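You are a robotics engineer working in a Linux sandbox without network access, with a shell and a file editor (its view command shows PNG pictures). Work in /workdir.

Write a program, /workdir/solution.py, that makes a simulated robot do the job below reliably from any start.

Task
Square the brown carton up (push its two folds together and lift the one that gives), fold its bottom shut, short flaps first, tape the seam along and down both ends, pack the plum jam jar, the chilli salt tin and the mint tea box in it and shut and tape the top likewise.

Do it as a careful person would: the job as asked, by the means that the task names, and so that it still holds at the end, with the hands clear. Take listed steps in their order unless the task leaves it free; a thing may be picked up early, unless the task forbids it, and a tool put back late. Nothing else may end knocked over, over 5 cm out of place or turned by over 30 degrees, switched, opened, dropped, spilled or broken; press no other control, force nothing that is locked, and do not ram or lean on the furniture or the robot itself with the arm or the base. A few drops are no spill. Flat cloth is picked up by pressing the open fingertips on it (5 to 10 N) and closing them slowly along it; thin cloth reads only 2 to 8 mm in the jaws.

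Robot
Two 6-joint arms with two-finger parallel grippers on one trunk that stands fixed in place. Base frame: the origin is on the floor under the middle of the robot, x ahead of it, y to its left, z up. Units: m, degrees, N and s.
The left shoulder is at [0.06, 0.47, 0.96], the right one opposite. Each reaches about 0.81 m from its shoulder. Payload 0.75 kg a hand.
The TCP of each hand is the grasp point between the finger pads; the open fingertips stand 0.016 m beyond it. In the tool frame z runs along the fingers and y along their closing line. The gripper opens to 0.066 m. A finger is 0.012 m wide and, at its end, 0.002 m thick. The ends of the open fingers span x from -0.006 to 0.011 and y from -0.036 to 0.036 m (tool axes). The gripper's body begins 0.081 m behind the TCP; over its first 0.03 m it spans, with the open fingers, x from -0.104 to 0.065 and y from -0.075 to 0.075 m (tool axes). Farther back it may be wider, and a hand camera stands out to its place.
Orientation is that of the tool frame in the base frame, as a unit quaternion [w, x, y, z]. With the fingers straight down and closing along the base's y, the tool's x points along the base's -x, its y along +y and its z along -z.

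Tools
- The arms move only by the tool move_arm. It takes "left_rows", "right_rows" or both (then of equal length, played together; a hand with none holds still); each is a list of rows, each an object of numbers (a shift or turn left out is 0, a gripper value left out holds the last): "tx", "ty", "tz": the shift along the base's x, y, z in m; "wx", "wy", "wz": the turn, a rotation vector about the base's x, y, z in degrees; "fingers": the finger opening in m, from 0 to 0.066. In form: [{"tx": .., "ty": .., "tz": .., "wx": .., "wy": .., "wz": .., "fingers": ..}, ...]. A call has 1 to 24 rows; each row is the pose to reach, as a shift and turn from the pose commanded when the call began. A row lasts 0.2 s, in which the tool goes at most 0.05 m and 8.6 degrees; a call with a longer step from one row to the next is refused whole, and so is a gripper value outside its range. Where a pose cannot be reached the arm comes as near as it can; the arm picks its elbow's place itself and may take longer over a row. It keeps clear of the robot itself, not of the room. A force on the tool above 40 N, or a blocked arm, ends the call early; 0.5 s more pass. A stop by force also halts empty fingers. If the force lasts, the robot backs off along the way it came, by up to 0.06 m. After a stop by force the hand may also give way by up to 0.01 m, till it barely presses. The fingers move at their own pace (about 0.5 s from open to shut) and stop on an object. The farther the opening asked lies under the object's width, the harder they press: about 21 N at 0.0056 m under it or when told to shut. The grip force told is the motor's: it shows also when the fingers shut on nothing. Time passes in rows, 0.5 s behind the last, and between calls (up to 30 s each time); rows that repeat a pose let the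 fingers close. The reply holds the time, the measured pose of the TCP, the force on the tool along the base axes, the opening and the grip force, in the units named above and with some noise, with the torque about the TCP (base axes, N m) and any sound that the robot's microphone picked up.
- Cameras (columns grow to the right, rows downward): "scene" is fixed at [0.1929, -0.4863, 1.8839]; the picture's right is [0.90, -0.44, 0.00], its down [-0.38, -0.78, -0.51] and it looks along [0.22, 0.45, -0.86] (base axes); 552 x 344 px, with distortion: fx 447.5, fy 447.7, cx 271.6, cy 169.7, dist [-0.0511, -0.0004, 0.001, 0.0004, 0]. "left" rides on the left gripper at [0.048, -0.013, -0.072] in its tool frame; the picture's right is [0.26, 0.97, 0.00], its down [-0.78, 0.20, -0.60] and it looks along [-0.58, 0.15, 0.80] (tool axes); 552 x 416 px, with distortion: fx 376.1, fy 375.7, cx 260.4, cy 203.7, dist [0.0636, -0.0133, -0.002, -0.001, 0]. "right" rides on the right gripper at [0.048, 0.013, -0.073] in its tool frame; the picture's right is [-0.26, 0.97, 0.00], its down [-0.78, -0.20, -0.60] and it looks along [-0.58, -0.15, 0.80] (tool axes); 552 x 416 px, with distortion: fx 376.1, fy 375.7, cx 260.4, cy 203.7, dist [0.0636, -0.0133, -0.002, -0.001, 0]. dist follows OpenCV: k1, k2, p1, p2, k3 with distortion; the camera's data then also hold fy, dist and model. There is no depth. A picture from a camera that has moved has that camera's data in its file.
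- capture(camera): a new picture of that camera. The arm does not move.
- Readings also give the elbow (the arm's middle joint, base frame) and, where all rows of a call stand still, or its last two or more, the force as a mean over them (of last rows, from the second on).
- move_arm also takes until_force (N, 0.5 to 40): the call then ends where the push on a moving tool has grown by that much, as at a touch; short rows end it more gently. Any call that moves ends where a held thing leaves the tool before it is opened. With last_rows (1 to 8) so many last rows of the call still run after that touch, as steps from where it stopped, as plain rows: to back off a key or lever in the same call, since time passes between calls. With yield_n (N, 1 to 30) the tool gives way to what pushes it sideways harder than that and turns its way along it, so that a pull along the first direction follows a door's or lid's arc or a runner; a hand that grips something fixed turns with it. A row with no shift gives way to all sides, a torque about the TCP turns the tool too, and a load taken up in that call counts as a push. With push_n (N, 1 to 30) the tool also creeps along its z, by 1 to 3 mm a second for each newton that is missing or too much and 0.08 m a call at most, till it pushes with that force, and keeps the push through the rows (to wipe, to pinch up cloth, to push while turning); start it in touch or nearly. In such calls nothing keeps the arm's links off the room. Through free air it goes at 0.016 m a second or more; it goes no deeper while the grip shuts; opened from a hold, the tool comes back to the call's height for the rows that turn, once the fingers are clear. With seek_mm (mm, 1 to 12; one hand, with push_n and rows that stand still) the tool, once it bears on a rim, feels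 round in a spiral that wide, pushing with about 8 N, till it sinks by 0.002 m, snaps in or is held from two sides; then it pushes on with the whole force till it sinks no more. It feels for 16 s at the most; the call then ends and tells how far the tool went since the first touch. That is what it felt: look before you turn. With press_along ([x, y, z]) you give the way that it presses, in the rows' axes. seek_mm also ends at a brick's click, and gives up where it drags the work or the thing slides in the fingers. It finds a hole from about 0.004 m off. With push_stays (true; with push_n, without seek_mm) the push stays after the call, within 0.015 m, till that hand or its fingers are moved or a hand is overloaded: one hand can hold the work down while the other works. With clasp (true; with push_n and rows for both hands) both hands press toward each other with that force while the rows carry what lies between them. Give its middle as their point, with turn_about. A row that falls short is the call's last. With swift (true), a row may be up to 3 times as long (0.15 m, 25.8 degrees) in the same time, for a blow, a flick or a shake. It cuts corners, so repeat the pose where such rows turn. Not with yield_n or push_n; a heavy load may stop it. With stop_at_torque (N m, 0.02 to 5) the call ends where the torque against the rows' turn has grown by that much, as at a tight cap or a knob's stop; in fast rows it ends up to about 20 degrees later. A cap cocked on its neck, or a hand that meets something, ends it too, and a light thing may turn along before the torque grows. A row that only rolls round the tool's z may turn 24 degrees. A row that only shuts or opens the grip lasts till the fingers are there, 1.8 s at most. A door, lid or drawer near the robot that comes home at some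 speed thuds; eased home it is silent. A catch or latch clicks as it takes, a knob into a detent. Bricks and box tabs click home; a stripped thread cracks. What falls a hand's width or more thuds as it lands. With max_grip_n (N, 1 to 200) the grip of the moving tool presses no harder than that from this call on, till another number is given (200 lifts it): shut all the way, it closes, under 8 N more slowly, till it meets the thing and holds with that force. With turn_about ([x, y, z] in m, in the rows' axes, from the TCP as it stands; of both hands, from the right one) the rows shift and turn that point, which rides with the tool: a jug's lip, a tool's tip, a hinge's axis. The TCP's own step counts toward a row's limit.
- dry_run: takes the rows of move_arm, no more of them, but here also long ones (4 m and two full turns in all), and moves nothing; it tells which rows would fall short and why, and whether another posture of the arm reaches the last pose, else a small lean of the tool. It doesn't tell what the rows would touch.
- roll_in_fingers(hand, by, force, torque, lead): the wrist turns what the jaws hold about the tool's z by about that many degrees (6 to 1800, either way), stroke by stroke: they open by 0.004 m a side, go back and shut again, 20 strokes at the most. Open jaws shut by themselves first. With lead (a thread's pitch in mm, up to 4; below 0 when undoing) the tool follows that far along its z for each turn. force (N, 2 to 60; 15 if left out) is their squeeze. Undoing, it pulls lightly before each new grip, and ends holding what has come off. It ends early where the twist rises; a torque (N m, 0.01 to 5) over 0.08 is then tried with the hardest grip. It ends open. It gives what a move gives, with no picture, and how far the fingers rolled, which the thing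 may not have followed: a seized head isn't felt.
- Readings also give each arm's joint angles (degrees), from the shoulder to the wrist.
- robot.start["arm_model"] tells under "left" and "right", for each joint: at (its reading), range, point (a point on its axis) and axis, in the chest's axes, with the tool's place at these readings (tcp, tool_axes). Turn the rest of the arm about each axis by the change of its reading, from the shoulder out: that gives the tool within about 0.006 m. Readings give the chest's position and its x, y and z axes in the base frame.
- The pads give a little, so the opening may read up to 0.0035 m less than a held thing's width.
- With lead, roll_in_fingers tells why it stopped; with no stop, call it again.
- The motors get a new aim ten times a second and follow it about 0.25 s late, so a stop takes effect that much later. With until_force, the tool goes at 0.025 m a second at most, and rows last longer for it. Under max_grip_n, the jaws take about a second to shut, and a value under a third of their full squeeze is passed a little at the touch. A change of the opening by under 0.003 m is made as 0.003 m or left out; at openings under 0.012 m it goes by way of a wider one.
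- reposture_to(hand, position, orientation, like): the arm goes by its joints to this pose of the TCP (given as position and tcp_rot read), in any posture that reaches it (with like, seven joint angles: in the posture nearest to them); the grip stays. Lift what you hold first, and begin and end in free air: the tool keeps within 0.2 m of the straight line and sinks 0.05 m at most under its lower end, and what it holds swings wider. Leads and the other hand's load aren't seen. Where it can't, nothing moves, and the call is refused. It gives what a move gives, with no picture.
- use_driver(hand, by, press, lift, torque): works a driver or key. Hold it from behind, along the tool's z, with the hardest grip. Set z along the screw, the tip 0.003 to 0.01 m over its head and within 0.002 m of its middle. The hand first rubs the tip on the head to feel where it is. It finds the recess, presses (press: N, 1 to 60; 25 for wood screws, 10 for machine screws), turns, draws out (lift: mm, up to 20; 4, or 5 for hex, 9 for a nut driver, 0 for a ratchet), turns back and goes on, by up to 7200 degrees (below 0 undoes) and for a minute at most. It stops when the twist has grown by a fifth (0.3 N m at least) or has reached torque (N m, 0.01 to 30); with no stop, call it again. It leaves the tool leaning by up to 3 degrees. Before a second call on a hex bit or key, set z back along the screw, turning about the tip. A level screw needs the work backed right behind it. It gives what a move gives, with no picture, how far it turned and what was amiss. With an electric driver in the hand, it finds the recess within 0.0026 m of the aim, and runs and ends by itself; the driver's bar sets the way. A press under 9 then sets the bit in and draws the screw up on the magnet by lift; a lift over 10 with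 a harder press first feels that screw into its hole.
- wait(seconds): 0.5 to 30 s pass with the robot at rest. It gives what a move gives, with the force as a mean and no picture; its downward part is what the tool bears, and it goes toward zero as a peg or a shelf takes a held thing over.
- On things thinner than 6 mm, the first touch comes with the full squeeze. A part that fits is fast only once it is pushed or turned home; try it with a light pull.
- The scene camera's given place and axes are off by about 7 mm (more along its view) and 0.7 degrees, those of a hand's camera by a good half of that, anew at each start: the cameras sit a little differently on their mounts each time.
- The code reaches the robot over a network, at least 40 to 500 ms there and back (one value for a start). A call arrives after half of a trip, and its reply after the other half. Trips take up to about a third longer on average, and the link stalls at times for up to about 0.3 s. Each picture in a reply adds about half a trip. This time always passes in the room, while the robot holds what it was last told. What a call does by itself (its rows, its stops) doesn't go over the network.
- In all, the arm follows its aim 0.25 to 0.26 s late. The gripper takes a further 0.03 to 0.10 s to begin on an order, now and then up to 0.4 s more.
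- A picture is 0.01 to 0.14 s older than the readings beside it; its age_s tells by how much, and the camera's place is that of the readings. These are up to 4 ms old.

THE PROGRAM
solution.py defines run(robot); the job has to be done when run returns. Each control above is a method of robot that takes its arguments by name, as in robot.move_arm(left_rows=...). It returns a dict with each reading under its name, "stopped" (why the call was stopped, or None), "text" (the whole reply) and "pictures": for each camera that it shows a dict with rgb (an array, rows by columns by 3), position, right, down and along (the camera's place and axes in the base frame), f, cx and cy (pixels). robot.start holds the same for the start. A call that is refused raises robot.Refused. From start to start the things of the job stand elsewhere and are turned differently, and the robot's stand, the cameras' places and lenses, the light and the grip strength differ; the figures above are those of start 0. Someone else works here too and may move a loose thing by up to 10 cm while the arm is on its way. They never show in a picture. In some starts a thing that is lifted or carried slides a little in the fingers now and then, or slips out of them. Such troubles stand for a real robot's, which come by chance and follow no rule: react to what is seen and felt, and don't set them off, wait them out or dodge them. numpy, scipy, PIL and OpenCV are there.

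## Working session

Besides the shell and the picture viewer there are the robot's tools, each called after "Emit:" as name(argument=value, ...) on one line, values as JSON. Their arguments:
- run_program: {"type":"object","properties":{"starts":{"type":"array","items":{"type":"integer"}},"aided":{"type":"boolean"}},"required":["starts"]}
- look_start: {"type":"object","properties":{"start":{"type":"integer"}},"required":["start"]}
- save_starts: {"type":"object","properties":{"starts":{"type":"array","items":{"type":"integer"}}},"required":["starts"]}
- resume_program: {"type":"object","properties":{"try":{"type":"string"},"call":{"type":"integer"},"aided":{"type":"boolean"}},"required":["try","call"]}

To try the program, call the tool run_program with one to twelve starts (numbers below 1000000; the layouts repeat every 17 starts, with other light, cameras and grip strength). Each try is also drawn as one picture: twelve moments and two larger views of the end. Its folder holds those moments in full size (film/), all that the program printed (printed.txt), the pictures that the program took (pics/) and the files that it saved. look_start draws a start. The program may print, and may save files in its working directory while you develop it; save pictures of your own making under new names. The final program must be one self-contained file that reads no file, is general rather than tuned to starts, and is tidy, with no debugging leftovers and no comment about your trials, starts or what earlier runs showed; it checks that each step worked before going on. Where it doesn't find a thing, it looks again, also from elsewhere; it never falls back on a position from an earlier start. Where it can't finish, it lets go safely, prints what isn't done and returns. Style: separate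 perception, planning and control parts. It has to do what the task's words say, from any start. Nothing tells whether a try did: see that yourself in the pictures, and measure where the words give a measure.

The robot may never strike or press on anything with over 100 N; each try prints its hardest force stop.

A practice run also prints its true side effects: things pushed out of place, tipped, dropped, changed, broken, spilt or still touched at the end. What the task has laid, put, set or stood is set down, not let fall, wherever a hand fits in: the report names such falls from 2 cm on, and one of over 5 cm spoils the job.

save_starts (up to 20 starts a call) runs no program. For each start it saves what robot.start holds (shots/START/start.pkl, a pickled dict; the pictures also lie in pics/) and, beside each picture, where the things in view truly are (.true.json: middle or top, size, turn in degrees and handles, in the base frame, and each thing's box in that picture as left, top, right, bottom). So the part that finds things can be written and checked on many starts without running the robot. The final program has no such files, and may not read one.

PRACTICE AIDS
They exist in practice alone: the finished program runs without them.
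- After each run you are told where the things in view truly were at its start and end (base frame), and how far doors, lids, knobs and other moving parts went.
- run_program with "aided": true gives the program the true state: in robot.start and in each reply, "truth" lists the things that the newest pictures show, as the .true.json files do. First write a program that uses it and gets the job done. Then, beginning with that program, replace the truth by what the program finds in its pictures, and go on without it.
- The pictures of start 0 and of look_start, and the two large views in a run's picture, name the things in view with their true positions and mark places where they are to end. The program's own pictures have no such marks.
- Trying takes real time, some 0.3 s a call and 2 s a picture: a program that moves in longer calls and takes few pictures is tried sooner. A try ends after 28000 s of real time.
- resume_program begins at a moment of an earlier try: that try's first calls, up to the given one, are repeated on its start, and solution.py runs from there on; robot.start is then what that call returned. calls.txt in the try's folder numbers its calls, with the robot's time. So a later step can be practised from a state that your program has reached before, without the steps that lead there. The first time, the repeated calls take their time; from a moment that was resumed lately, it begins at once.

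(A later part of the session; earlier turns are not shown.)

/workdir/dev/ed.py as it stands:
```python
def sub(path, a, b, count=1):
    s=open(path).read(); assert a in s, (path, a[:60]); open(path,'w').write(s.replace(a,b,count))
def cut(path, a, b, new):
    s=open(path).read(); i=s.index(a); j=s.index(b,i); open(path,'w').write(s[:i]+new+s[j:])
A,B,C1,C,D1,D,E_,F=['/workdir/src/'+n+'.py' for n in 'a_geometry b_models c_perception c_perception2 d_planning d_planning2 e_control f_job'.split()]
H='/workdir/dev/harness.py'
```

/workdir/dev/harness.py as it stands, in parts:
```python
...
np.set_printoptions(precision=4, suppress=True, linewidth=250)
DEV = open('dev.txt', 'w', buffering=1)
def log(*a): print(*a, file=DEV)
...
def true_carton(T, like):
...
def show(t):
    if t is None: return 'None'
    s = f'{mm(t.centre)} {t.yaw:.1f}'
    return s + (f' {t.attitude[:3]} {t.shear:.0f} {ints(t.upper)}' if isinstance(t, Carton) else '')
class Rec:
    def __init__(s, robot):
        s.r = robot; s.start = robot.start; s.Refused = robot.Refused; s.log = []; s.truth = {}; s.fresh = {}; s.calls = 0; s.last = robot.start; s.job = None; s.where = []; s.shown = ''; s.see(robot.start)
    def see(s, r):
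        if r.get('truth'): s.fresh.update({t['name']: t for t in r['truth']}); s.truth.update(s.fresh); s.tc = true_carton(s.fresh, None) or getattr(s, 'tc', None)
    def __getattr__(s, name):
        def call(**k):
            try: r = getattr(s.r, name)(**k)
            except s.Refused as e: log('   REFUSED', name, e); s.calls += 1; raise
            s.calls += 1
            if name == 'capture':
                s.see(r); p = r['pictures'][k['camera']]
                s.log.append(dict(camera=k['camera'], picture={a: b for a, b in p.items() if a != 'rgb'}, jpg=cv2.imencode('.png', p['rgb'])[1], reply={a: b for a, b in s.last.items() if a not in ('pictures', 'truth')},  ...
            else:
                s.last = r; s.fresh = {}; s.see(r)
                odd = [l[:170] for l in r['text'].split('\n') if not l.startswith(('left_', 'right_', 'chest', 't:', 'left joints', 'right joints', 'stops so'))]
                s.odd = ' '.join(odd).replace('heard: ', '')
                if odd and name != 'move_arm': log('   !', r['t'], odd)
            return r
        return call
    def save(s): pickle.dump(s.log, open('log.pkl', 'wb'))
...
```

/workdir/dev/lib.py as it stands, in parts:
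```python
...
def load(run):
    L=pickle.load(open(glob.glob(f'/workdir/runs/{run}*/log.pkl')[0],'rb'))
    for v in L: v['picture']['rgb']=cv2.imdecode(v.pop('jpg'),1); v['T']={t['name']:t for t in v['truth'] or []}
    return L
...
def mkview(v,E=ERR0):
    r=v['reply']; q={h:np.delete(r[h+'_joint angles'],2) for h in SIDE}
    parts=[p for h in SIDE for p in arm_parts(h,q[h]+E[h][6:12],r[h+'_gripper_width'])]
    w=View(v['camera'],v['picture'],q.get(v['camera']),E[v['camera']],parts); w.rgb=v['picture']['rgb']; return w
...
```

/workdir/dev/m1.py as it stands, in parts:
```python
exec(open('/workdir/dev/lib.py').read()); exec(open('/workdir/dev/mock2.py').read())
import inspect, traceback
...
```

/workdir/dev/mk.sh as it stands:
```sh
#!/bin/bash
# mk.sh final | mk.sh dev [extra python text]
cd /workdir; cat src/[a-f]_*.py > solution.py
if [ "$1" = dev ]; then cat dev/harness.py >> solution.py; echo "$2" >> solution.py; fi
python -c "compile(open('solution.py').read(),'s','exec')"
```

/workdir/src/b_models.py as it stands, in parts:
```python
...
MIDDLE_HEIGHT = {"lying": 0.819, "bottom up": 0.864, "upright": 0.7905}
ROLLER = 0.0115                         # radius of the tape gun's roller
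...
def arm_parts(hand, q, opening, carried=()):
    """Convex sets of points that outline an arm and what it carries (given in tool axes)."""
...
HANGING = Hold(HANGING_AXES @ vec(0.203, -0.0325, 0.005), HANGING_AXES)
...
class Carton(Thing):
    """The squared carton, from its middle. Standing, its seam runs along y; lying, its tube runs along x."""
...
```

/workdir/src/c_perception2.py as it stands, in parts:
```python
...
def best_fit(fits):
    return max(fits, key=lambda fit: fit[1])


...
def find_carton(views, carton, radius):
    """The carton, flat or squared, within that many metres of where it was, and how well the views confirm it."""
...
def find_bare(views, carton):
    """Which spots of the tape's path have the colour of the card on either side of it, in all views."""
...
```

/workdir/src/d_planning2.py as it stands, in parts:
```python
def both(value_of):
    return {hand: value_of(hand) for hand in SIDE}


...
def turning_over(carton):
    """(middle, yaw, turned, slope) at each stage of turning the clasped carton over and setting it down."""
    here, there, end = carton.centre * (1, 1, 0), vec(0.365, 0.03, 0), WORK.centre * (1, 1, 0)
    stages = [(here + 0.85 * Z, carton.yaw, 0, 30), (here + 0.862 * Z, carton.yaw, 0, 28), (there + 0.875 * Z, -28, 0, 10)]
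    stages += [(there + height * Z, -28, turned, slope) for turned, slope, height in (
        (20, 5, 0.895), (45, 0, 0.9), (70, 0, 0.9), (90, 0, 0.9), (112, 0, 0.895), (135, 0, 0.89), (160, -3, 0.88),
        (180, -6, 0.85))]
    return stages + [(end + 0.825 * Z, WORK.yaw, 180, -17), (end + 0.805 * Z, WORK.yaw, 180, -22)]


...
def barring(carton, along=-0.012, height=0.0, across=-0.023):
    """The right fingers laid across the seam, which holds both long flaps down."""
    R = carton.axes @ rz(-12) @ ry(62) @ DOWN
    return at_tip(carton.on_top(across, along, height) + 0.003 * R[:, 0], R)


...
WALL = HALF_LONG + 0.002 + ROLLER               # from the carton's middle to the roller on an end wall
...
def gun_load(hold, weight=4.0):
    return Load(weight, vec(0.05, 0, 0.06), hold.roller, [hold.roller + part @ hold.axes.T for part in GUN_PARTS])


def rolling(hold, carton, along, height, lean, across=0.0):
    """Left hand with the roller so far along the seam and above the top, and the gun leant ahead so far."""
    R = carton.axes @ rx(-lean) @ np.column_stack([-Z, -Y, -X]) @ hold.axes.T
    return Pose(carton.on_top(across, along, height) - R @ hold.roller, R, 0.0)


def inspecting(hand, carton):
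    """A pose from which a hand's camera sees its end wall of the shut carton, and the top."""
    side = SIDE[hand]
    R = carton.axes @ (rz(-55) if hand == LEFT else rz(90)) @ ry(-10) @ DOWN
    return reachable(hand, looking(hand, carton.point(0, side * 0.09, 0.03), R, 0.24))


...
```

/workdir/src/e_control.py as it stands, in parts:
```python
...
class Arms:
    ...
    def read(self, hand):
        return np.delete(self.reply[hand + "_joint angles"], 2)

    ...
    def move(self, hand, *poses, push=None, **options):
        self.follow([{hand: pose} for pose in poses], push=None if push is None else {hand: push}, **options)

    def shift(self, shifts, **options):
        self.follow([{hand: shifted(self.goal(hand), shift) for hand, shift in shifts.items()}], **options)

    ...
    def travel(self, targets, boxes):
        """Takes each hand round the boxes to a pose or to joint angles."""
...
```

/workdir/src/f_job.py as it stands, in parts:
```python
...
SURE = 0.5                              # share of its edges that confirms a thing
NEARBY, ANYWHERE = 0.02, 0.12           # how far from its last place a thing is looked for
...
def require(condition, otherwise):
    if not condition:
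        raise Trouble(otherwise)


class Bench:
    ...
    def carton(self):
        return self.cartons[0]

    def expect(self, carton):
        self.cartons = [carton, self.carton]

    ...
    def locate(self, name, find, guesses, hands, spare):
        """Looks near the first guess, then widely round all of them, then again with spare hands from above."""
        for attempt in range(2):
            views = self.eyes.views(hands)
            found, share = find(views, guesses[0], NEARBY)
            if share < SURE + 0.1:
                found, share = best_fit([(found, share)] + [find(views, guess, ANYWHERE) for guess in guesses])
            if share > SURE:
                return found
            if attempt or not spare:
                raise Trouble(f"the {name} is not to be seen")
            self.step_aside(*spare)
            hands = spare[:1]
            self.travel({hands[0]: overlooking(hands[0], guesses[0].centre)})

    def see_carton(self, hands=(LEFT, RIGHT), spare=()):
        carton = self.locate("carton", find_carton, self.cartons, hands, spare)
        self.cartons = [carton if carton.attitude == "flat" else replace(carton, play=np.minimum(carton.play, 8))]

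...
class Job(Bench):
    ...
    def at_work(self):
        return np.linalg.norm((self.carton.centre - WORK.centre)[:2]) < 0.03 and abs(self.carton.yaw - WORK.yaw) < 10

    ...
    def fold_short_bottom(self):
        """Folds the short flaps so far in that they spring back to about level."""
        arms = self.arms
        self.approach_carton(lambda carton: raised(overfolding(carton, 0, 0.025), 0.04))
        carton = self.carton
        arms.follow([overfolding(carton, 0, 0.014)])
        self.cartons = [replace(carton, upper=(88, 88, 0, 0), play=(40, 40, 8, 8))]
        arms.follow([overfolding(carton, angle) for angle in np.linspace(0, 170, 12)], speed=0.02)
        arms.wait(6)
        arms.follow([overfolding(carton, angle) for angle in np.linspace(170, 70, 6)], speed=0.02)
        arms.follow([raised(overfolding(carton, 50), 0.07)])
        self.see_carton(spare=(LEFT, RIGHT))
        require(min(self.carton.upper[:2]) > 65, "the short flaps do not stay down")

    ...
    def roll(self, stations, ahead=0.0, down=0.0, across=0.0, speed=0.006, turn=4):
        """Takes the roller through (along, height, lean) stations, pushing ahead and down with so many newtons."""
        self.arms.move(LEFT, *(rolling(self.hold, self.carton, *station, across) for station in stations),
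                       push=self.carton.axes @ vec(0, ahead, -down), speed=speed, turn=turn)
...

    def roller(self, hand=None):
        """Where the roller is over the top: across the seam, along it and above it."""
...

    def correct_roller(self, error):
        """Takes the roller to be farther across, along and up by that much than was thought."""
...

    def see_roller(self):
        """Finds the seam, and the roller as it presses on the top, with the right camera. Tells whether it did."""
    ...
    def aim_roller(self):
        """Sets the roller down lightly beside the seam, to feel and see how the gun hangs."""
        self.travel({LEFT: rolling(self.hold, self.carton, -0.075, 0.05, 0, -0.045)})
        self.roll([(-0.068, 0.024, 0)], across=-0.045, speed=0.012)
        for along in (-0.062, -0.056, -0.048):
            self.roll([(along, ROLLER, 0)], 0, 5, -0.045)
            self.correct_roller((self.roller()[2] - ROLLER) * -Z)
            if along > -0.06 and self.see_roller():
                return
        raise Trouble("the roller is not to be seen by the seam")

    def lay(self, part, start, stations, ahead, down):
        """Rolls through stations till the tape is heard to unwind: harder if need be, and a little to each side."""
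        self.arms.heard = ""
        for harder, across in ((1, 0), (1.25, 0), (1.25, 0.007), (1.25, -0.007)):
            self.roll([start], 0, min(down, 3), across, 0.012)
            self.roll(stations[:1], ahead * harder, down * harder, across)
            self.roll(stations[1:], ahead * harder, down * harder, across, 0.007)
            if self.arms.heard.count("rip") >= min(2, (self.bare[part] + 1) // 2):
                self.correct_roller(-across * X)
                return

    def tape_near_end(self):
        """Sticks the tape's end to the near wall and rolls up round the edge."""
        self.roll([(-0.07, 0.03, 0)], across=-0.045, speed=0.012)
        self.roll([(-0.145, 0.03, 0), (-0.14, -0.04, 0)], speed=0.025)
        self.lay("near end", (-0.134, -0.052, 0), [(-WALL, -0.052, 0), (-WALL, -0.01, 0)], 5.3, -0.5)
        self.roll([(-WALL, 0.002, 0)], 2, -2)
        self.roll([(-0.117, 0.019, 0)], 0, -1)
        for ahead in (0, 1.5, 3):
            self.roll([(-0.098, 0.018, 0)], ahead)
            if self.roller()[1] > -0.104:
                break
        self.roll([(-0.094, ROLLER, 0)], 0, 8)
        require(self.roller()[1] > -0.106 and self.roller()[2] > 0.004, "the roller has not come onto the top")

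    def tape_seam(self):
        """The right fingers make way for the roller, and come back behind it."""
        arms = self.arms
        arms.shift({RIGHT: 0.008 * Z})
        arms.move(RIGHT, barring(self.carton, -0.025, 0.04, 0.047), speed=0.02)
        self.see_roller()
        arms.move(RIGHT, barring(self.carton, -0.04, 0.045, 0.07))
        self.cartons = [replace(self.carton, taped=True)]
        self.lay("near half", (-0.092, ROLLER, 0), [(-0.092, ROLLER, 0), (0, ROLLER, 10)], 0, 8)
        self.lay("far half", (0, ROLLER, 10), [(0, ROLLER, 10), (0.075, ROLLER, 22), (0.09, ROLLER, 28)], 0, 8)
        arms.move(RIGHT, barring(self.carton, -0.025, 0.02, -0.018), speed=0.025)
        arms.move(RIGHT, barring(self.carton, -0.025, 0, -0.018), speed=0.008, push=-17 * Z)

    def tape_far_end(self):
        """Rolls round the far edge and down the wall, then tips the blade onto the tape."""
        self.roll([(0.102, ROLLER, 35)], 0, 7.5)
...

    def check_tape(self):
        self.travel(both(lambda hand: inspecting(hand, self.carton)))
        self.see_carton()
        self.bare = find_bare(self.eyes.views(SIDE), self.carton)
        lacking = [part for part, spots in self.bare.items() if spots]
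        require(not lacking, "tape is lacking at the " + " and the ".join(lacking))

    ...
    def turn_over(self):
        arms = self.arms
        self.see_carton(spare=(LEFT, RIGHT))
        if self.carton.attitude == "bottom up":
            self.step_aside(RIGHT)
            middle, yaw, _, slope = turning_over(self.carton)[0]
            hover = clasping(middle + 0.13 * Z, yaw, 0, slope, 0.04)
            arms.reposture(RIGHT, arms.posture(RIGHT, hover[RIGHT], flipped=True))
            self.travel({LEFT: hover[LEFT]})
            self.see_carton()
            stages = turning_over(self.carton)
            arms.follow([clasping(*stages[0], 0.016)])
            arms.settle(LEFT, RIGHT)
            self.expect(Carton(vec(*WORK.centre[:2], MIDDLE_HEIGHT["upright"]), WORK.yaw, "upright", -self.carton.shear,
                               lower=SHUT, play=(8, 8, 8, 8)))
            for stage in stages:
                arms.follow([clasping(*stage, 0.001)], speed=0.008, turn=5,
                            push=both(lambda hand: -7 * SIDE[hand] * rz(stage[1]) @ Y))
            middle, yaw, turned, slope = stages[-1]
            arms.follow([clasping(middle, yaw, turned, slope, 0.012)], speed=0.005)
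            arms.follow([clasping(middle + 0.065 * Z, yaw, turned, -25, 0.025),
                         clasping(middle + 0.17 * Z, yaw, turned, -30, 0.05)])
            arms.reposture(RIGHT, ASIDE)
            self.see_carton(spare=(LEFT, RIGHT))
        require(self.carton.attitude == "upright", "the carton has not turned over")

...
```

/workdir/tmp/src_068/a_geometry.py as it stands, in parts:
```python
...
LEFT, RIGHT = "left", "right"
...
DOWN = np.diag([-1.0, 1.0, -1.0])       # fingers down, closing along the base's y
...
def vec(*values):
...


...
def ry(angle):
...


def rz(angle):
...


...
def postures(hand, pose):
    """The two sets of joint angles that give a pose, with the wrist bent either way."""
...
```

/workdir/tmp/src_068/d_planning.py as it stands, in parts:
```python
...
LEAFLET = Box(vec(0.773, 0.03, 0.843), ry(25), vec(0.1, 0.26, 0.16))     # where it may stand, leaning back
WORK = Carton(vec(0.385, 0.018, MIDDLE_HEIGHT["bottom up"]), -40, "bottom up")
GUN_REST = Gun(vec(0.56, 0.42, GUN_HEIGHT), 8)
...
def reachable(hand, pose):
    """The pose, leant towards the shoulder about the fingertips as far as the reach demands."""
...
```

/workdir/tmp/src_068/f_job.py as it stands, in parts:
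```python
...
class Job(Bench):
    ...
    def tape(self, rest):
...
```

```bash
cd /workdir; cat src/c_perception2.py
```

```text
def gun_edges():
    """Rims of the roll, its core and the roller, and the edges of the handle."""
    rim = GUN_ROLL + 0.024 * Z
    segments = (circle_segments(rim, 0.0535, STEP, 20) + circle_segments(rim, 0.0363, DARK_LINE, 20)
                + circle_segments(0.024 * Z, 0.0125, STEP, 6))
    segments += [((-0.288, y, z), (-0.172, y, z), STEP) for y in (0.023, 0.044) for z in (0.0155, -0.0155)]
    segments += [((x, 0.026, 0.014), (x, 0.041, 0.014), STEP) for x in (-0.294, -0.167)]
    return line_edges(segments, BOLD)


GUN_EDGES = gun_edges()
GUN_RED = (0.74, -0.11)
GUN_RED_SPOTS = np.array([vec(x, 0.0335, 0.015) for x in np.linspace(-0.28, -0.18, 6)]
                         + [GUN_ROLL + rz(turn) @ vec(0.024, 0, 0.024) for turn in range(0, 360, 60)])


def gun_shape(gun):
    handle = gun.boxes()[1]
    return placed(GUN_EDGES, gun.centre, gun.axes), [handle._replace(half=handle.half - 0.002)]


def top_shape(thing):
    """Rim of the top of a thing to pack."""
    half = thing.item.half
    sides = [(rz(turn) @ vec(half, -half, 0), rz(turn) @ vec(half, half, 0), STEP) for turn in range(0, 360, 90)]
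    rim = line_edges(sides if thing.item.square else circle_segments(0 * Z, half, STEP), BOLD)
    return placed(rim, thing.centre, thing.axes), ()


def panel_edges(faces, ticks):
    """Sides and end of a panel whose half sizes are one, on some of its faces."""
    def spread(count):
        return (np.arange(count) + 0.5) * 2 / count - 1

    rows = [(vec(side, up, face), Y, STEP, FAINT) for face in faces for side in (-1, 1) for up in spread(6)]
    rows += [(vec(along, 1, face), X, STEP, FAINT) for face in faces for along in spread(ticks)]
    return Edges(*map(np.array, zip(*rows)))


WALL_EDGES, FLAP_EDGES = panel_edges((-1,), 12), panel_edges((-1, 1), 12)


def panel_shape(box, edges):
    return placed(edges._replace(points=edges.points * box.half), box.centre, box.axes)


def carton_shape(carton):
    boxes = carton.panels()
    parts = [panel_shape(box, WALL_EDGES if index < 4 else FLAP_EDGES) for index, box in enumerate(boxes)]
    edges = Edges(*map(np.concatenate, zip(*parts)))
    if carton.taped:
        local = (edges.points - carton.centre) @ carton.axes
        edges = picked(edges, (np.abs(local[:, 0]) > 0.028) | (local[:, 2] < 0))
    return edges, boxes


def shifts_within(radius, step):
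    grid = table_grid((-radius, -radius), (radius, radius), step)
    return grid[np.linalg.norm(grid, axis=1) <= radius + 1e-6]


def best_fit(fits):
    return max(fits, key=lambda fit: fit[1])


def find_near(views, shape, thing, radius, turn):
    """The thing within that many metres and degrees of where it was, and how well the views confirm it."""
    step = float(np.clip(radius / 8, 0.004, 0.008))
    guesses = search(views, shape, thing, shifts_within(radius, step), np.linspace(-turn, turn, 2 * round(turn / 4) + 1),
                     step, 2 if radius < 0.05 else 5)
    return best_fit(fit_pose(views, shape, guess, (12, 8, 6, 4)) for guess in guesses)


def likeness(views, tint, spots, places):
    """How well the views show a tint at all of some spots round each of many places, from 0 to 1."""
    total, count = 0, 1e-3
    for view in views:
        points = places[:, None] + spots
        red, green = np.moveaxis(view.tints(points) - tint, -1, 0)
        seen = view.sees(points.reshape(-1, 3)).reshape(red.shape)
        total += (seen * np.exp(-((red - 0.3 * green) / (0.11 + 0.15 * abs(tint[0]))) ** 2 - (green / 0.4) ** 2)).sum(1)
        count += seen.sum(1)
    return total / np.maximum(count, len(spots) / 2)


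def find_gun(views, gun, radius, turn):
    """The tape gun, by its red parts and its edges, within that many metres and degrees of where it was."""
    def redness(gun, shifts):
        return likeness(views, GUN_RED, GUN_RED_SPOTS @ gun.axes.T, gun.centre + shifts) ** 2

    step = float(np.clip(radius / 8, 0.004, 0.008))
    shifts, turns = shifts_within(radius, step), np.arange(-turn, turn + 1, 4.0)
    guesses = search(views, gun_shape, gun, shifts, turns, step, 3,
                     np.array([redness(nudged(gun, (0, 0, angle)), shifts) for angle in turns]))
    fits = [fit_pose(views, gun_shape, guess, (14, 10, 6, 4)) for guess in guesses]
    return best_fit((found, min(share, redness(found, np.zeros((1, 3)))[0] * 2)) for found, share in fits)


def find_standing(views, thing, radius):
    """A thing to pack, by its tint and its rim, within that many metres of where it was."""
    def alike(places):
        return likeness(views, thing.item.tint, np.array([rz(turn) @ X * 0.018 for turn in range(0, 360, 30)]), places)

    step = 0.004 if radius < 0.15 else 0.006
    shifts = shifts_within(radius, step)
    turns = np.arange(-45, 45, 7.5) if thing.item.square else np.zeros(1)
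    guesses = search(views, top_shape, thing, shifts, turns, step, 4, alike(thing.centre + shifts))
    fits = [fit_pose(views, top_shape, guess, (14, 10, 6, 4)) for guess in guesses]
    return best_fit((found, share * alike(found.centre[None])[0] ** 0.3) for found, share in fits)


def bent(carton, values):
    """The carton nudged by three values, sheared by the fourth, and with its upper flaps turned by the rest."""
    shear = carton.shear + values[3]
    rise = HALF_SHORT * (cosd(shear) - cosd(carton.shear)) * (carton.attitude == "lying")
    moved = nudged(carton, values)
    return replace(moved, centre=moved.centre + rise * Z, shear=shear, upper=tuple(carton.upper + values[4:]))


def scan_flaps(views, carton):
    """The carton with each upper flap at the angle, within its play, that the views bear out best."""
    maps = [view.edge_maps(max(1.5, 0.003 * view.scale(carton.centre)), FAINT) for view in views]

    def score(option):
        boxes = option.panels()
        edges = panel_shape(boxes[4 + wall], FLAP_EDGES)
        seen = [picked(edges, view.sees(edges.points, boxes)) for view in views]
        return sum(edge_scores(*parts, np.zeros((1, 3)))[0] for parts in zip(views, maps, seen) if len(parts[2].points))

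    for wall in (INNER, OUTER, FAR, NEAR):
        turns = sorted(np.arange(-carton.play[wall], carton.play[wall] + 1, 4.0), key=abs)
        carton = max((bent(carton, np.eye(8)[4 + wall] * turn) for turn in turns), key=score)
    return carton


def find_carton(views, carton, radius):
    """The carton, flat or squared, within that many metres of where it was, and how well the views confirm it."""
    turn = 8 if radius < 0.05 else 40
    if carton.attitude == "flat":
        return find_near(views, flat_shape, carton, radius, turn)
    carton = scan_flaps(views, find_near(views, carton_shape, carton, radius, turn)[0])
    values, _, counts = fit_edges(views, lambda values: carton_shape(bent(carton, values)),
                                  vec(0.01, 0.01, 4, 4, *np.clip(carton.play, 0.5, 5)), (10, 8, 6, 4))
    return bent(carton, values), counts[:, 0].sum() / max(counts[:, 1].sum(), 100)


def find_roller(view, roller, axes):
    """The roller, by the leading half of its black end, level with where it is thought to be; and how sure that is."""
    rim = np.array([rz(turn) @ X for turn in range(-170, 11, 12)]) @ axes.T
    light = view.log.mean(2)
    for radius, step, width in ((0.022, 0.002, 0.0022), (0.004, 0.0005, 0.001)):
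        places = roller + shifts_within(radius, step)
        inner, outer = (view.camera.project(places[:, None] - 0.026 * axes[:, 2] + rim * (0.011 + side * width))
                        for side in (-1, 1))
        seen = np.minimum(sample(view.free, inner), sample(view.free, outer)) > 0.99
        scores = (np.clip((sample(light, outer) - sample(light, inner)) / 0.7, 0, 1) * seen).mean(1)
        roller = places[scores.argmax()]
    return roller, scores.max()


def find_seam(view, carton):
    """The shut carton, moved across onto its dark seam and its inner edge in a close view; and how sure that is."""
    def lines(turn, across, width):
        line = np.outer(np.arange(-0.09, 0.09, 0.004), rz(turn) @ Y) + vec(across, -0.02, 0)
        points = carton.on_top(0, 0) + (line + np.add.outer(shifts, (-width, 0, width))[..., None, None] * X) @ carton.axes.T
        pixels = view.camera.project(points)
        return np.moveaxis(sample(view.log, pixels), 1, 0), sample(view.free, pixels).min(1) > 0.99

    shifts, fits = np.arange(-0.02, 0.02, 0.0003), []
    for turn in np.arange(-3, 3.1, 0.5):
        (before, on, after), _ = lines(turn, 0, 0.0012)
        seam = np.clip((np.minimum(before, after) - on).mean(-1) / 0.3, 0, 1).sum(1)
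        (before, _, after), seen = lines(turn, -HALF_SHORT - 0.0015, 0.002)
        edge = (np.clip(np.linalg.norm(after - before, axis=-1) / 0.25, 0, 1) * seen).sum(1)
        scores = seam + 0.5 * edge
        fits.append((replace(carton, centre=carton.point(shifts[scores.argmax()], 0, 0)), scores.max() / 12))
    return best_fit(fits)


def find_bare(views, carton):
    """Which spots of the tape's path have the colour of the card on either side of it, in all views."""
    wall, depths = HALF_LONG + BOARD / 2, (0.018, 0.03, 0.042)
    parts = {"near end": [(-wall, -depth) for depth in depths], "far end": [(wall, -depth) for depth in depths],
             "near half": [(-along, 0) for along in np.arange(0.01, 0.1, 0.02)],
             "far half": [(along, 0) for along in np.arange(0.01, 0.1, 0.02)]}
    body = Box(carton.centre, carton.axes, vec(HALF_SHORT, HALF_LONG, LONG_CREASE))

    def unlike(view, spot):
        points = np.array([carton.on_top(side * across, *spot) for side in (-1, 1) for across in (0.008, 0.014, 0.036, 0.042)])
        colours = sample(view.log, view.camera.project(points)).reshape(2, 2, 2, 3).mean(2)
        change = colours[:, 0] - colours[:, 1]
        return (np.linalg.norm(np.diff(change), axis=1) + 0.2 * np.abs(change.mean(1))).min() * view.sees(points, [body]).all()

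    return {part: sum(max(unlike(view, spot) for view in views) < 0.045 for spot in spots) for part, spots in parts.items()}


class Eyes:
    """Takes pictures and knows the errors of the cameras."""

    def __init__(self, robot, arms):
        self.robot, self.arms = robot, arms
        self.errors = {name: np.zeros(len(spread)) for name, spread in ERROR_SPREAD.items()}

    def view(self, name, hiding=SIDE):
        picture = self.robot.capture(camera=name)["pictures"][name]
        parts = [part for hand in hiding for part in self.arms.parts(hand)]
        return View(name, picture, None if name == SCENE else self.arms.read(name), self.errors[name], parts)

    def views(self, hands):
        return [self.view(name) for name in (SCENE, *hands)]
```

```bash
cd /workdir; cat > tmp/e.py <<'E'
exec(open('/workdir/dev/ed.py').read())
sub(D1,'WORK = Carton(vec(0.385, 0.018, MIDDLE_HEIGHT["bottom up"]), -40, "bottom up")',
 'WORK = Carton(vec(0.378, 0.045, MIDDLE_HEIGHT["bottom up"]), -47, "bottom up")\nPACKING = Carton(vec(0.385, 0.018, MIDDLE_HEIGHT["upright"]), -40, "upright", lower=(90, 90, 90, 90))')
sub(D,'vec(0.365, 0.03, 0), WORK.centre * (1, 1, 0)','vec(0.365, 0.03, 0), PACKING.centre * (1, 1, 0)')
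sub(D,'(end + 0.825 * Z, WORK.yaw, 180, -17), (end + 0.805 * Z, WORK.yaw, 180, -22)','(end + 0.825 * Z, PACKING.yaw, 180, -17), (end + 0.805 * Z, PACKING.yaw, 180, -22)')
cut(F,'            self.expect(Carton(vec(*WORK.centre[:2], MIDDLE_HEIGHT["upright"])','            for stage in stages:','            self.expect(replace(PACKING, shear=-self.carton.shear, play=(8, 8, 8, 8)))\n')
sub(F,'< 0.03 and abs(self.carton.yaw - WORK.yaw) < 10','< 0.02 and abs(self.carton.yaw - WORK.yaw) < 6')
sub(F,'self.roll([(along, ROLLER, 0)], 0, 5, -0.045)','self.roll([(along, ROLLER, 0)], 0, 5.5, -0.045)')
cut(F,'    def lay(self, part','    def check_tape(self):','''    def lay(self, part, start, stations, ahead, down):
        """Rolls through stations; if no tape is heard to unwind, again, harder and a little to each side."""
        self.arms.heard = ""
        for harder, across in ((1, 0), (1.2, 0.007), (1.2, -0.007)):
            if start or across:
                self.roll([start or stations[0]], 0, 0 if start else 3, across, 0.012)
            self.roll(stations[:1], ahead * harder, down * harder, across)
            self.roll(stations[1:], ahead * harder, down * harder, across)
            if "rip" in self.arms.heard or not self.bare[part]:
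                self.correct_roller(-across * X)
                return True
        return False

    def tape_near_end(self):
        """Sticks the tape's end to the near wall and takes the roller round the edge."""
        self.roll([(-0.07, 0.03, 0)], across=-0.045, speed=0.012)
        self.roll([(-0.145, 0.03, 0), (-0.14, -0.04, 0)], speed=0.025)
        self.lay("near end", (-0.134, -0.05, 0), [(-WALL, -0.05, 0), (-WALL, -0.008, 0)], 8.5, -0.5)
        self.roll([(-WALL, 0.0, 0)], 3, -1)
        self.roll([(-0.122, 0.025, 0)])
        stuck = self.lay("near half", (-0.097, 0.025, 0), [(-0.097, ROLLER, 0), (-0.068, ROLLER, 0)], 0, 9)
        require(stuck or self.carton.taped, "the tape does not stick to the top")
        self.correct_roller((self.roller()[2] - ROLLER) * -Z)
        self.cartons = [replace(self.carton, taped=True)]

    def tape_seam(self):
        """The right fingers make way for the roller, and come back behind it."""
        arms = self.arms
        arms.shift({RIGHT: 0.008 * Z})
        arms.move(RIGHT, barring(self.carton, -0.012, 0.04, 0.047), speed=0.02)
        self.see_roller()
        arms.move(RIGHT, barring(self.carton, -0.04, 0.045, 0.07))
        self.lay("near half", None, [(-0.068, ROLLER, 0), (0, ROLLER, 10)], 0, 9)
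        self.lay("far half", None, [(0, ROLLER, 10), (0.075, ROLLER, 22), (0.09, ROLLER, 28)], 0, 9)
        arms.move(RIGHT, barring(self.carton, -0.025, 0.02, -0.018), speed=0.025)
        arms.move(RIGHT, barring(self.carton, -0.025, 0, -0.018), speed=0.008, push=-17 * Z)

    def tape_far_end(self):
        """Rolls round the far edge and down the wall, then tips the blade onto the tape."""
        self.roll([(0.102, ROLLER, 35)], 0, 10)
        self.roll([(0.112, ROLLER, 42)], 0, 5)
        self.roll([(0.122, 0.006, 50), (0.126, -0.006, 56)], 0, 1.3)
        self.lay("far end", (0.126, -0.017, 60), [(WALL, -0.017, 60), (WALL, -0.058, 60)], -8.5, 0)
        self.arms.heard = ""
        for lean in (48, 41, 35, 29, 23):
            self.roll([(WALL, -0.054, lean)], -4.6, 1.3, turn=3)
            if "snap" in self.arms.heard:
                break
        self.roll([(0.15, -0.05, 35)], speed=0.008)
        self.roll([(0.165, 0.04, 30)], speed=0.015)

''')
sub(F,'''        self.travel(both(lambda hand: inspecting(hand, self.carton)))
        self.see_carton()
''','''        self.travel(both(lambda hand: inspecting(hand, self.carton)))
        self.cartons = [replace(self.carton, upper=(90, 90, 66, 66), play=(0, 0, 24, 24))]
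        self.see_carton()
        require(min(self.carton.upper) > 78, "the tape does not hold the flaps shut")
''')
E
python tmp/e.py
cat > tmp/t.py <<'E'
exec(open('/workdir/dev/lib.py').read())
exec(open('/workdir/dev/harness.py').read().split('class Rec')[0].replace("DEV = open('dev.txt', 'w', buffering=1)","DEV=sys.stdout"))
for run in ('067','068','070','071','073'):
    try: L=load(run)
    except Exception as e: print(run,e); continue
    idx=[i for i,v in enumerate(L) if 'check_tape' in v['where']]
    print(run,idx,[L[i]['camera'] for i in idx])
    if len(idx)<3: continue
    V=[]
    for i in idx[:3]:
        d,arms,E=eval(L[i]['state'],dict(globals(),array=np.array,Hold=lambda **k:None)); V.append(mkview(L[i],E))
    c=d['cartons'][0]; T={}
    for i in idx[:3]: T.update(L[i]['T'])
    print('  true',show(true_carton(T,c)))
    for g in (replace(c,taped=True),replace(c,taped=True,upper=(90,90,66,66),play=(0,0,24,24))):
        f,s=find_carton(V,g,.02); print('  ',show(f),round(s,2),find_bare(V[1:],f))
E
python tmp/t.py; (python dev/m1.py 9 0 7 15 | cut -c1-700)
```

```text
067 [6, 7, 8] ['scene', 'left', 'right']
  true [386 17 864] -47.7 bot 3 [94 93 90 90]
   [381 16 864] -47.8 bot 2 [90 90 90 90] 0.79 {'near end': np.int64(0), 'far end': np.int64(3), 'near half': np.int64(0), 'far half': np.int64(0)}
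   [382 16 864] -47.7 bot 3 [90 90 45 41] 0.63 {'near end': np.int64(0), 'far end': np.int64(3), 'near half': np.int64(0), 'far half': np.int64(0)}
068 [4, 5, 6] ['scene', 'left', 'right']
  true [382 21 864] -47.7 bot 3 [94 93 90 90]
   [377 20 864] -47.7 bot 3 [90 90 90 90] 0.75 {'near end': np.int64(0), 'far end': np.int64(0), 'near half': np.int64(0), 'far half': np.int64(0)}
   [378 20 864] -47.7 bot 3 [90 90 42 42] 0.44 {'near end': np.int64(0), 'far end': np.int64(0), 'near half': np.int64(0), 'far half': np.int64(0)}
070 [20, 21, 22, 23, 24, 25] ['scene', 'left', 'right', 'scene', 'left', 'right']
  true [372 26 864] -39.1 bot -1 [93 93 52 54]
   [368 26 864] -39.6 bot -1 [90 90 90 90] 0.64 {'near end': np.int64(0), 'far end': np.int64(3), 'near half': np.int64(0), 'far half': np.int64(0)}
   [368 26 864] -39.7 bot -1 [90 90 54 55] 0.76 {'near end': np.int64(0), 'far end': np.int64(3), 'near half': np.int64(0), 'far half': np.int64(1)}
071 [] []
073 [] []
9 FAIL shutting and taping its bottom Trouble('the tape does not hold the flaps shut') ['close_bottom:501', 'close:498', 'check_tape:473', 'require:14']
9 t [4, 62, 90] calls 110 cpu 5 {'feel_table:deckl': 4, 'square_up:deckl': 6, 'take_gun/t:cartonr': -1, 'take_gun:cartonr': -1, 'take_gun:backl': 7, 'lay:hands': 0, 'tape_near_end:hands': 2, 'tape_seam:hands': 6}
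0 FAIL shutting and taping its bottom Trouble('the tape does not hold the flaps shut') ['close_bottom:501', 'close:498', 'check_tape:473', 'require:14']
0 t [5, 64, 91] calls 111 cpu 5 {'feel_table:deckl': 6, 'feel_table:thingsr': 12, 'pin:thingsr': 12, 'square_up:deckl': 6, 'take_gun/t:cartonr': -1, 'take_gun:cartonr': -1, 'lay:hands': 0, 'tape_near_end:hands': 2, 'tape_seam:hands': 6}
7 FAIL shutting and taping its bottom Trouble('the tape does not hold the flaps shut') ['close_bottom:501', 'close:498', 'check_tape:473', 'require:14']
7 t [5, 76, 104] calls 116 cpu 6 {'feel_table:deckl': 5, 'square_up:deckl': 6, 'take_gun/t:cartonr': -1, 'take_gun:cartonr': -1, 'lay:hands': 0, 'tape_near_end:hands': 2, 'tape_seam:hands': 6}
15 FAIL shutting and taping its bottom Trouble('the tape does not hold the flaps shut') ['close_bottom:501', 'close:498', 'check_tape:473', 'require:14']
15 t [5, 106, 133] calls 132 cpu 6 {'take_gun:cartonl': -5, 'lay_out:jointr': 7, 'feel_table:deckl': 6, 'square_up:deckl': 6, 'take_gun/t:cartonr': -1, 'take_gun:cartonr': -1, 'lay:hands': 0, 'tape_near_end:hands': 2, 'tape_seam:hands': 6}
```

```bash
cd /workdir; cat > tmp/r.py <<'E'
exec(open('/workdir/dev/lib.py').read())
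names=['f1','f2','rail','cam','outrig','bracket','wrist']
for c in (WORK,PACKING):
  b=barring(c); qr=postures(RIGHT,reachable(RIGHT,b))[0]; PR=arm_parts(RIGHT,qr,0); nr=names+['fore','upper']
  for s in ((-.062,ROLLER,0,-.045),(-.048,ROLLER,0,-.045),(-.07,.03,0,-.045),(-.145,.03,0),(-.14,-.04,0),(-WALL,-.05,0),(-WALL+.02,-.05,0),(-WALL+.02,-0.01,0),(-.122,.025,0),(-.097,.025,0),(-.097,ROLLER,0),(-.068,ROLLER,0),(-.068,ROLLER,0,.007)):
    p=rolling(HANGING,c,*s); q=postures(LEFT,reachable(LEFT,p))[0]; PL=arm_parts(LEFT,q,.021,gun_load(HANGING).parts); nl=names+['roll','handle','nose','fore','upper']
    D=[(cKDTree(a).query(r)[0].min(),i,k) for a,i in zip(PL,nl) for r,k in zip(PR,nr)]; D.sort()
    print(np.round(s,3),[(round(d*1000),i,k) for d,i,k in D[:3]])
E
python tmp/r.py
```

```text
[-0.062  0.012  0.    -0.045] [(21, 'nose', 'f2'), (36, 'roll', 'cam'), (39, 'nose', 'f1')]
[-0.048  0.012  0.    -0.045] [(11, 'nose', 'f2'), (25, 'nose', 'f1'), (31, 'roll', 'cam')]
[-0.07   0.03   0.    -0.045] [(28, 'nose', 'f2'), (33, 'nose', 'cam'), (41, 'roll', 'cam')]
[-0.145  0.03   0.   ] [(32, 'nose', 'rail'), (55, 'roll', 'rail'), (76, 'nose', 'cam')]
[-0.14 -0.04  0.  ] [(32, 'nose', 'rail'), (48, 'roll', 'rail'), (79, 'nose', 'f2')]
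[-0.12 -0.05  0.  ] [(28, 'nose', 'rail'), (29, 'roll', 'rail'), (60, 'nose', 'f2')]
[-0.1  -0.05  0.  ] [(10, 'roll', 'rail'), (28, 'nose', 'rail'), (40, 'nose', 'f2')]
[-0.1  -0.01  0.  ] [(9, 'nose', 'rail'), (10, 'roll', 'rail'), (40, 'nose', 'f2')]
[-0.122  0.025  0.   ] [(9, 'nose', 'rail'), (33, 'roll', 'rail'), (54, 'nose', 'cam')]
[-0.097  0.025  0.   ] [(7, 'nose', 'rail'), (18, 'roll', 'rail'), (29, 'nose', 'cam')]
[-0.097  0.012  0.   ] [(7, 'nose', 'rail'), (7, 'roll', 'rail'), (33, 'nose', 'cam')]
[-0.068  0.012  0.   ] [(6, 'roll', 'rail'), (7, 'nose', 'rail'), (8, 'nose', 'f2')]
[-0.068  0.012  0.     0.007] [(5, 'roll', 'rail'), (6, 'nose', 'rail'), (7, 'nose', 'f2')]
[-0.062  0.012  0.    -0.045] [(21, 'nose', 'f2'), (36, 'roll', 'cam'), (39, 'nose', 'f1')]
[-0.048  0.012  0.    -0.045] [(11, 'nose', 'f2'), (25, 'nose', 'f1'), (31, 'roll', 'cam')]
[-0.07   0.03   0.    -0.045] [(28, 'nose', 'f2'), (33, 'nose', 'cam'), (41, 'roll', 'cam')]
[-0.145  0.03   0.   ] [(32, 'nose', 'rail'), (55, 'roll', 'rail'), (61, 'roll', 'fore')]
[-0.14 -0.04  0.  ] [(32, 'nose', 'rail'), (48, 'roll', 'rail'), (79, 'nose', 'f2')]
[-0.12 -0.05  0.  ] [(28, 'nose', 'rail'), (29, 'roll', 'rail'), (60, 'nose', 'f2')]
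[-0.1  -0.05  0.  ] [(10, 'roll', 'rail'), (28, 'nose', 'rail'), (40, 'nose', 'f2')]
[-0.1  -0.01  0.  ] [(9, 'nose', 'rail'), (10, 'roll', 'rail'), (40, 'nose', 'f2')]
[-0.122  0.025  0.   ] [(9, 'nose', 'rail'), (33, 'roll', 'rail'), (54, 'nose', 'cam')]
[-0.097  0.025  0.   ] [(7, 'nose', 'rail'), (18, 'roll', 'rail'), (29, 'nose', 'cam')]
[-0.097  0.012  0.   ] [(7, 'nose', 'rail'), (7, 'roll', 'rail'), (33, 'nose', 'cam')]
[-0.068  0.012  0.   ] [(6, 'roll', 'rail'), (7, 'nose', 'rail'), (8, 'nose', 'f2')]
[-0.068  0.012  0.     0.007] [(5, 'roll', 'rail'), (6, 'nose', 'rail'), (7, 'nose', 'f2')]
```

```bash
cd /workdir; cat > tmp/e.py <<'E'
exec(open('/workdir/dev/ed.py').read())
sub(D,'R = carton.axes @ rz(-12) @ ry(62) @ DOWN','R = carton.axes @ rz(-6) @ ry(62) @ DOWN')
cut(F,'        """Looks near the first guess','            if share > SURE:','''        """Looks near the guesses, then widely round them, then again with spare hands from above."""
        for attempt in range(2):
            views = self.eyes.views(hands)
            found, share = best_fit(find(views, guess, NEARBY) for guess in guesses)
            if share < SURE + 0.1:
                found, share = best_fit([(found, share)] + [find(views, guess, ANYWHERE) for guess in guesses])
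''')
sub(F,'''        self.cartons = [replace(self.carton, upper=(90, 90, 66, 66), play=(0, 0, 24, 24))]
        self.see_carton()
        require(min(self.carton.upper) > 78, "the tape does not hold the flaps shut")
''','''        self.see_shut()
        require(self.carton.taped, "the tape does not hold the flaps shut")
''')
sub(F,'''        carton = self.carton
        if min(carton.upper) > 80:
            self.cartons = [carton, replace(carton, upper=(90, 90, 55, 55), play=(0, 0, 40, 40), taped=False)]
        self.see_carton(spare=(LEFT, RIGHT))
        if self.carton.taped:''','''        self.see_shut(spare=(LEFT, RIGHT))
        if self.carton.taped:''')
sub(F,'''    def check_tape(self):''','''    def see_shut(self, spare=()):
        """Looks at the carton, whose long flaps may have sprung open if they were shut."""
        if min(self.carton.upper) > 80:
            self.cartons = [self.carton, replace(self.carton, upper=(90, 90, 45, 45), play=(0, 0, 28, 28), taped=False)]
        self.see_carton(spare=spare)

    def check_tape(self):''')
E
python tmp/e.py; for n in 9 0 7 15; do (python dev/m1.py $n | cut -c1-700 > tmp/w$n.txt &) ; done; sleep 45; cat tmp/w9.txt tmp/w0.txt tmp/w7.txt tmp/w15.txt; nproc
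```

```text
    left start [44. 31. 64. -1. 75.  4.] [0.449 0.099 0.966] other 50 []
    left end [56. 17. 87.  0. 58. 15.] [0.342 0.056 0.969] other 4 []
9 t [4, 62, 90, 223, 262, 294, 315, 335, 356, 505, 509] calls 260 cpu 28 {'feel_table:deckl': 4, 'square_up:deckl': 6, 'take_gun/t:cartonr': -2, 'take_gun:cartonr': -2, 'take_gun:backl': 7, 'lay:hands': 2, 'tape_near_end:hands': 4, 'tape_seam:hands': 8, 'turn_over:jointl': 7, 'turn_over:deckr': 5, 'pack:cartonr': -2, 'shut_top:hands': 11, 'put_gun:backl': 7}
    left start [44. 31. 64. -1. 75.  4.] [0.449 0.099 0.966] other 50 []
    left end [56. 17. 87.  0. 58. 15.] [0.342 0.056 0.969] other 4 []
0 t [5, 64, 91, 225, 264, 296, 316, 335, 356, 506, 510] calls 261 cpu 28 {'feel_table:deckl': 6, 'feel_table:thingsr': 12, 'pin:thingsr': 12, 'square_up:deckl': 6, 'take_gun/t:cartonr': -2, 'take_gun:cartonr': -2, 'lay:hands': 2, 'tape_near_end:hands': 4, 'tape_seam:hands': 8, 'turn_over:jointl': 7, 'turn_over:deckr': 5, 'pack:cartonr': -2, 'pack:backr': -5, 'pack:jointr': 10, 'pack/t:backr': -2, 'shut_top:hands': 11}
    left start [44. 31. 64. -1. 75.  4.] [0.449 0.099 0.966] other 50 []
    left end [56. 17. 87.  0. 58. 15.] [0.342 0.056 0.969] other 4 []
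7 t [5, 76, 104, 235, 274, 306, 327, 351, 376, 525, 529] calls 270 cpu 28 {'feel_table:deckl': 5, 'square_up:deckl': 6, 'take_gun/t:cartonr': -2, 'take_gun:cartonr': -2, 'lay:hands': 2, 'tape_near_end:hands': 4, 'tape_seam:hands': 8, 'turn_over:jointl': 7, 'turn_over:deckr': 5, 'pack:cartonr': -1, 'shut_top:hands': 11}
    left start [44. 31. 64. -1. 75.  4.] [0.449 0.099 0.966] other 50 []
    left end [56. 17. 87.  0. 58. 15.] [0.342 0.056 0.969] other 4 []
15 t [5, 106, 133, 267, 306, 339, 359, 379, 399, 547, 551] calls 282 cpu 29 {'take_gun:cartonl': -5, 'lay_out:jointr': 7, 'feel_table:deckl': 6, 'square_up:deckl': 6, 'take_gun/t:cartonr': -2, 'take_gun:cartonr': -2, 'lay:hands': 2, 'tape_near_end:hands': 4, 'tape_seam:hands': 8, 'turn_over:jointl': 7, 'turn_over:deckr': 5, 'pack:cartonr': -2, 'shut_top:hands': 11}
2
```

```bash
cd /workdir; dev/mk.sh dev "SUBST=True
def CODE(j):
    for n,step in j.steps(): step()"
```

```text
(no output)
```

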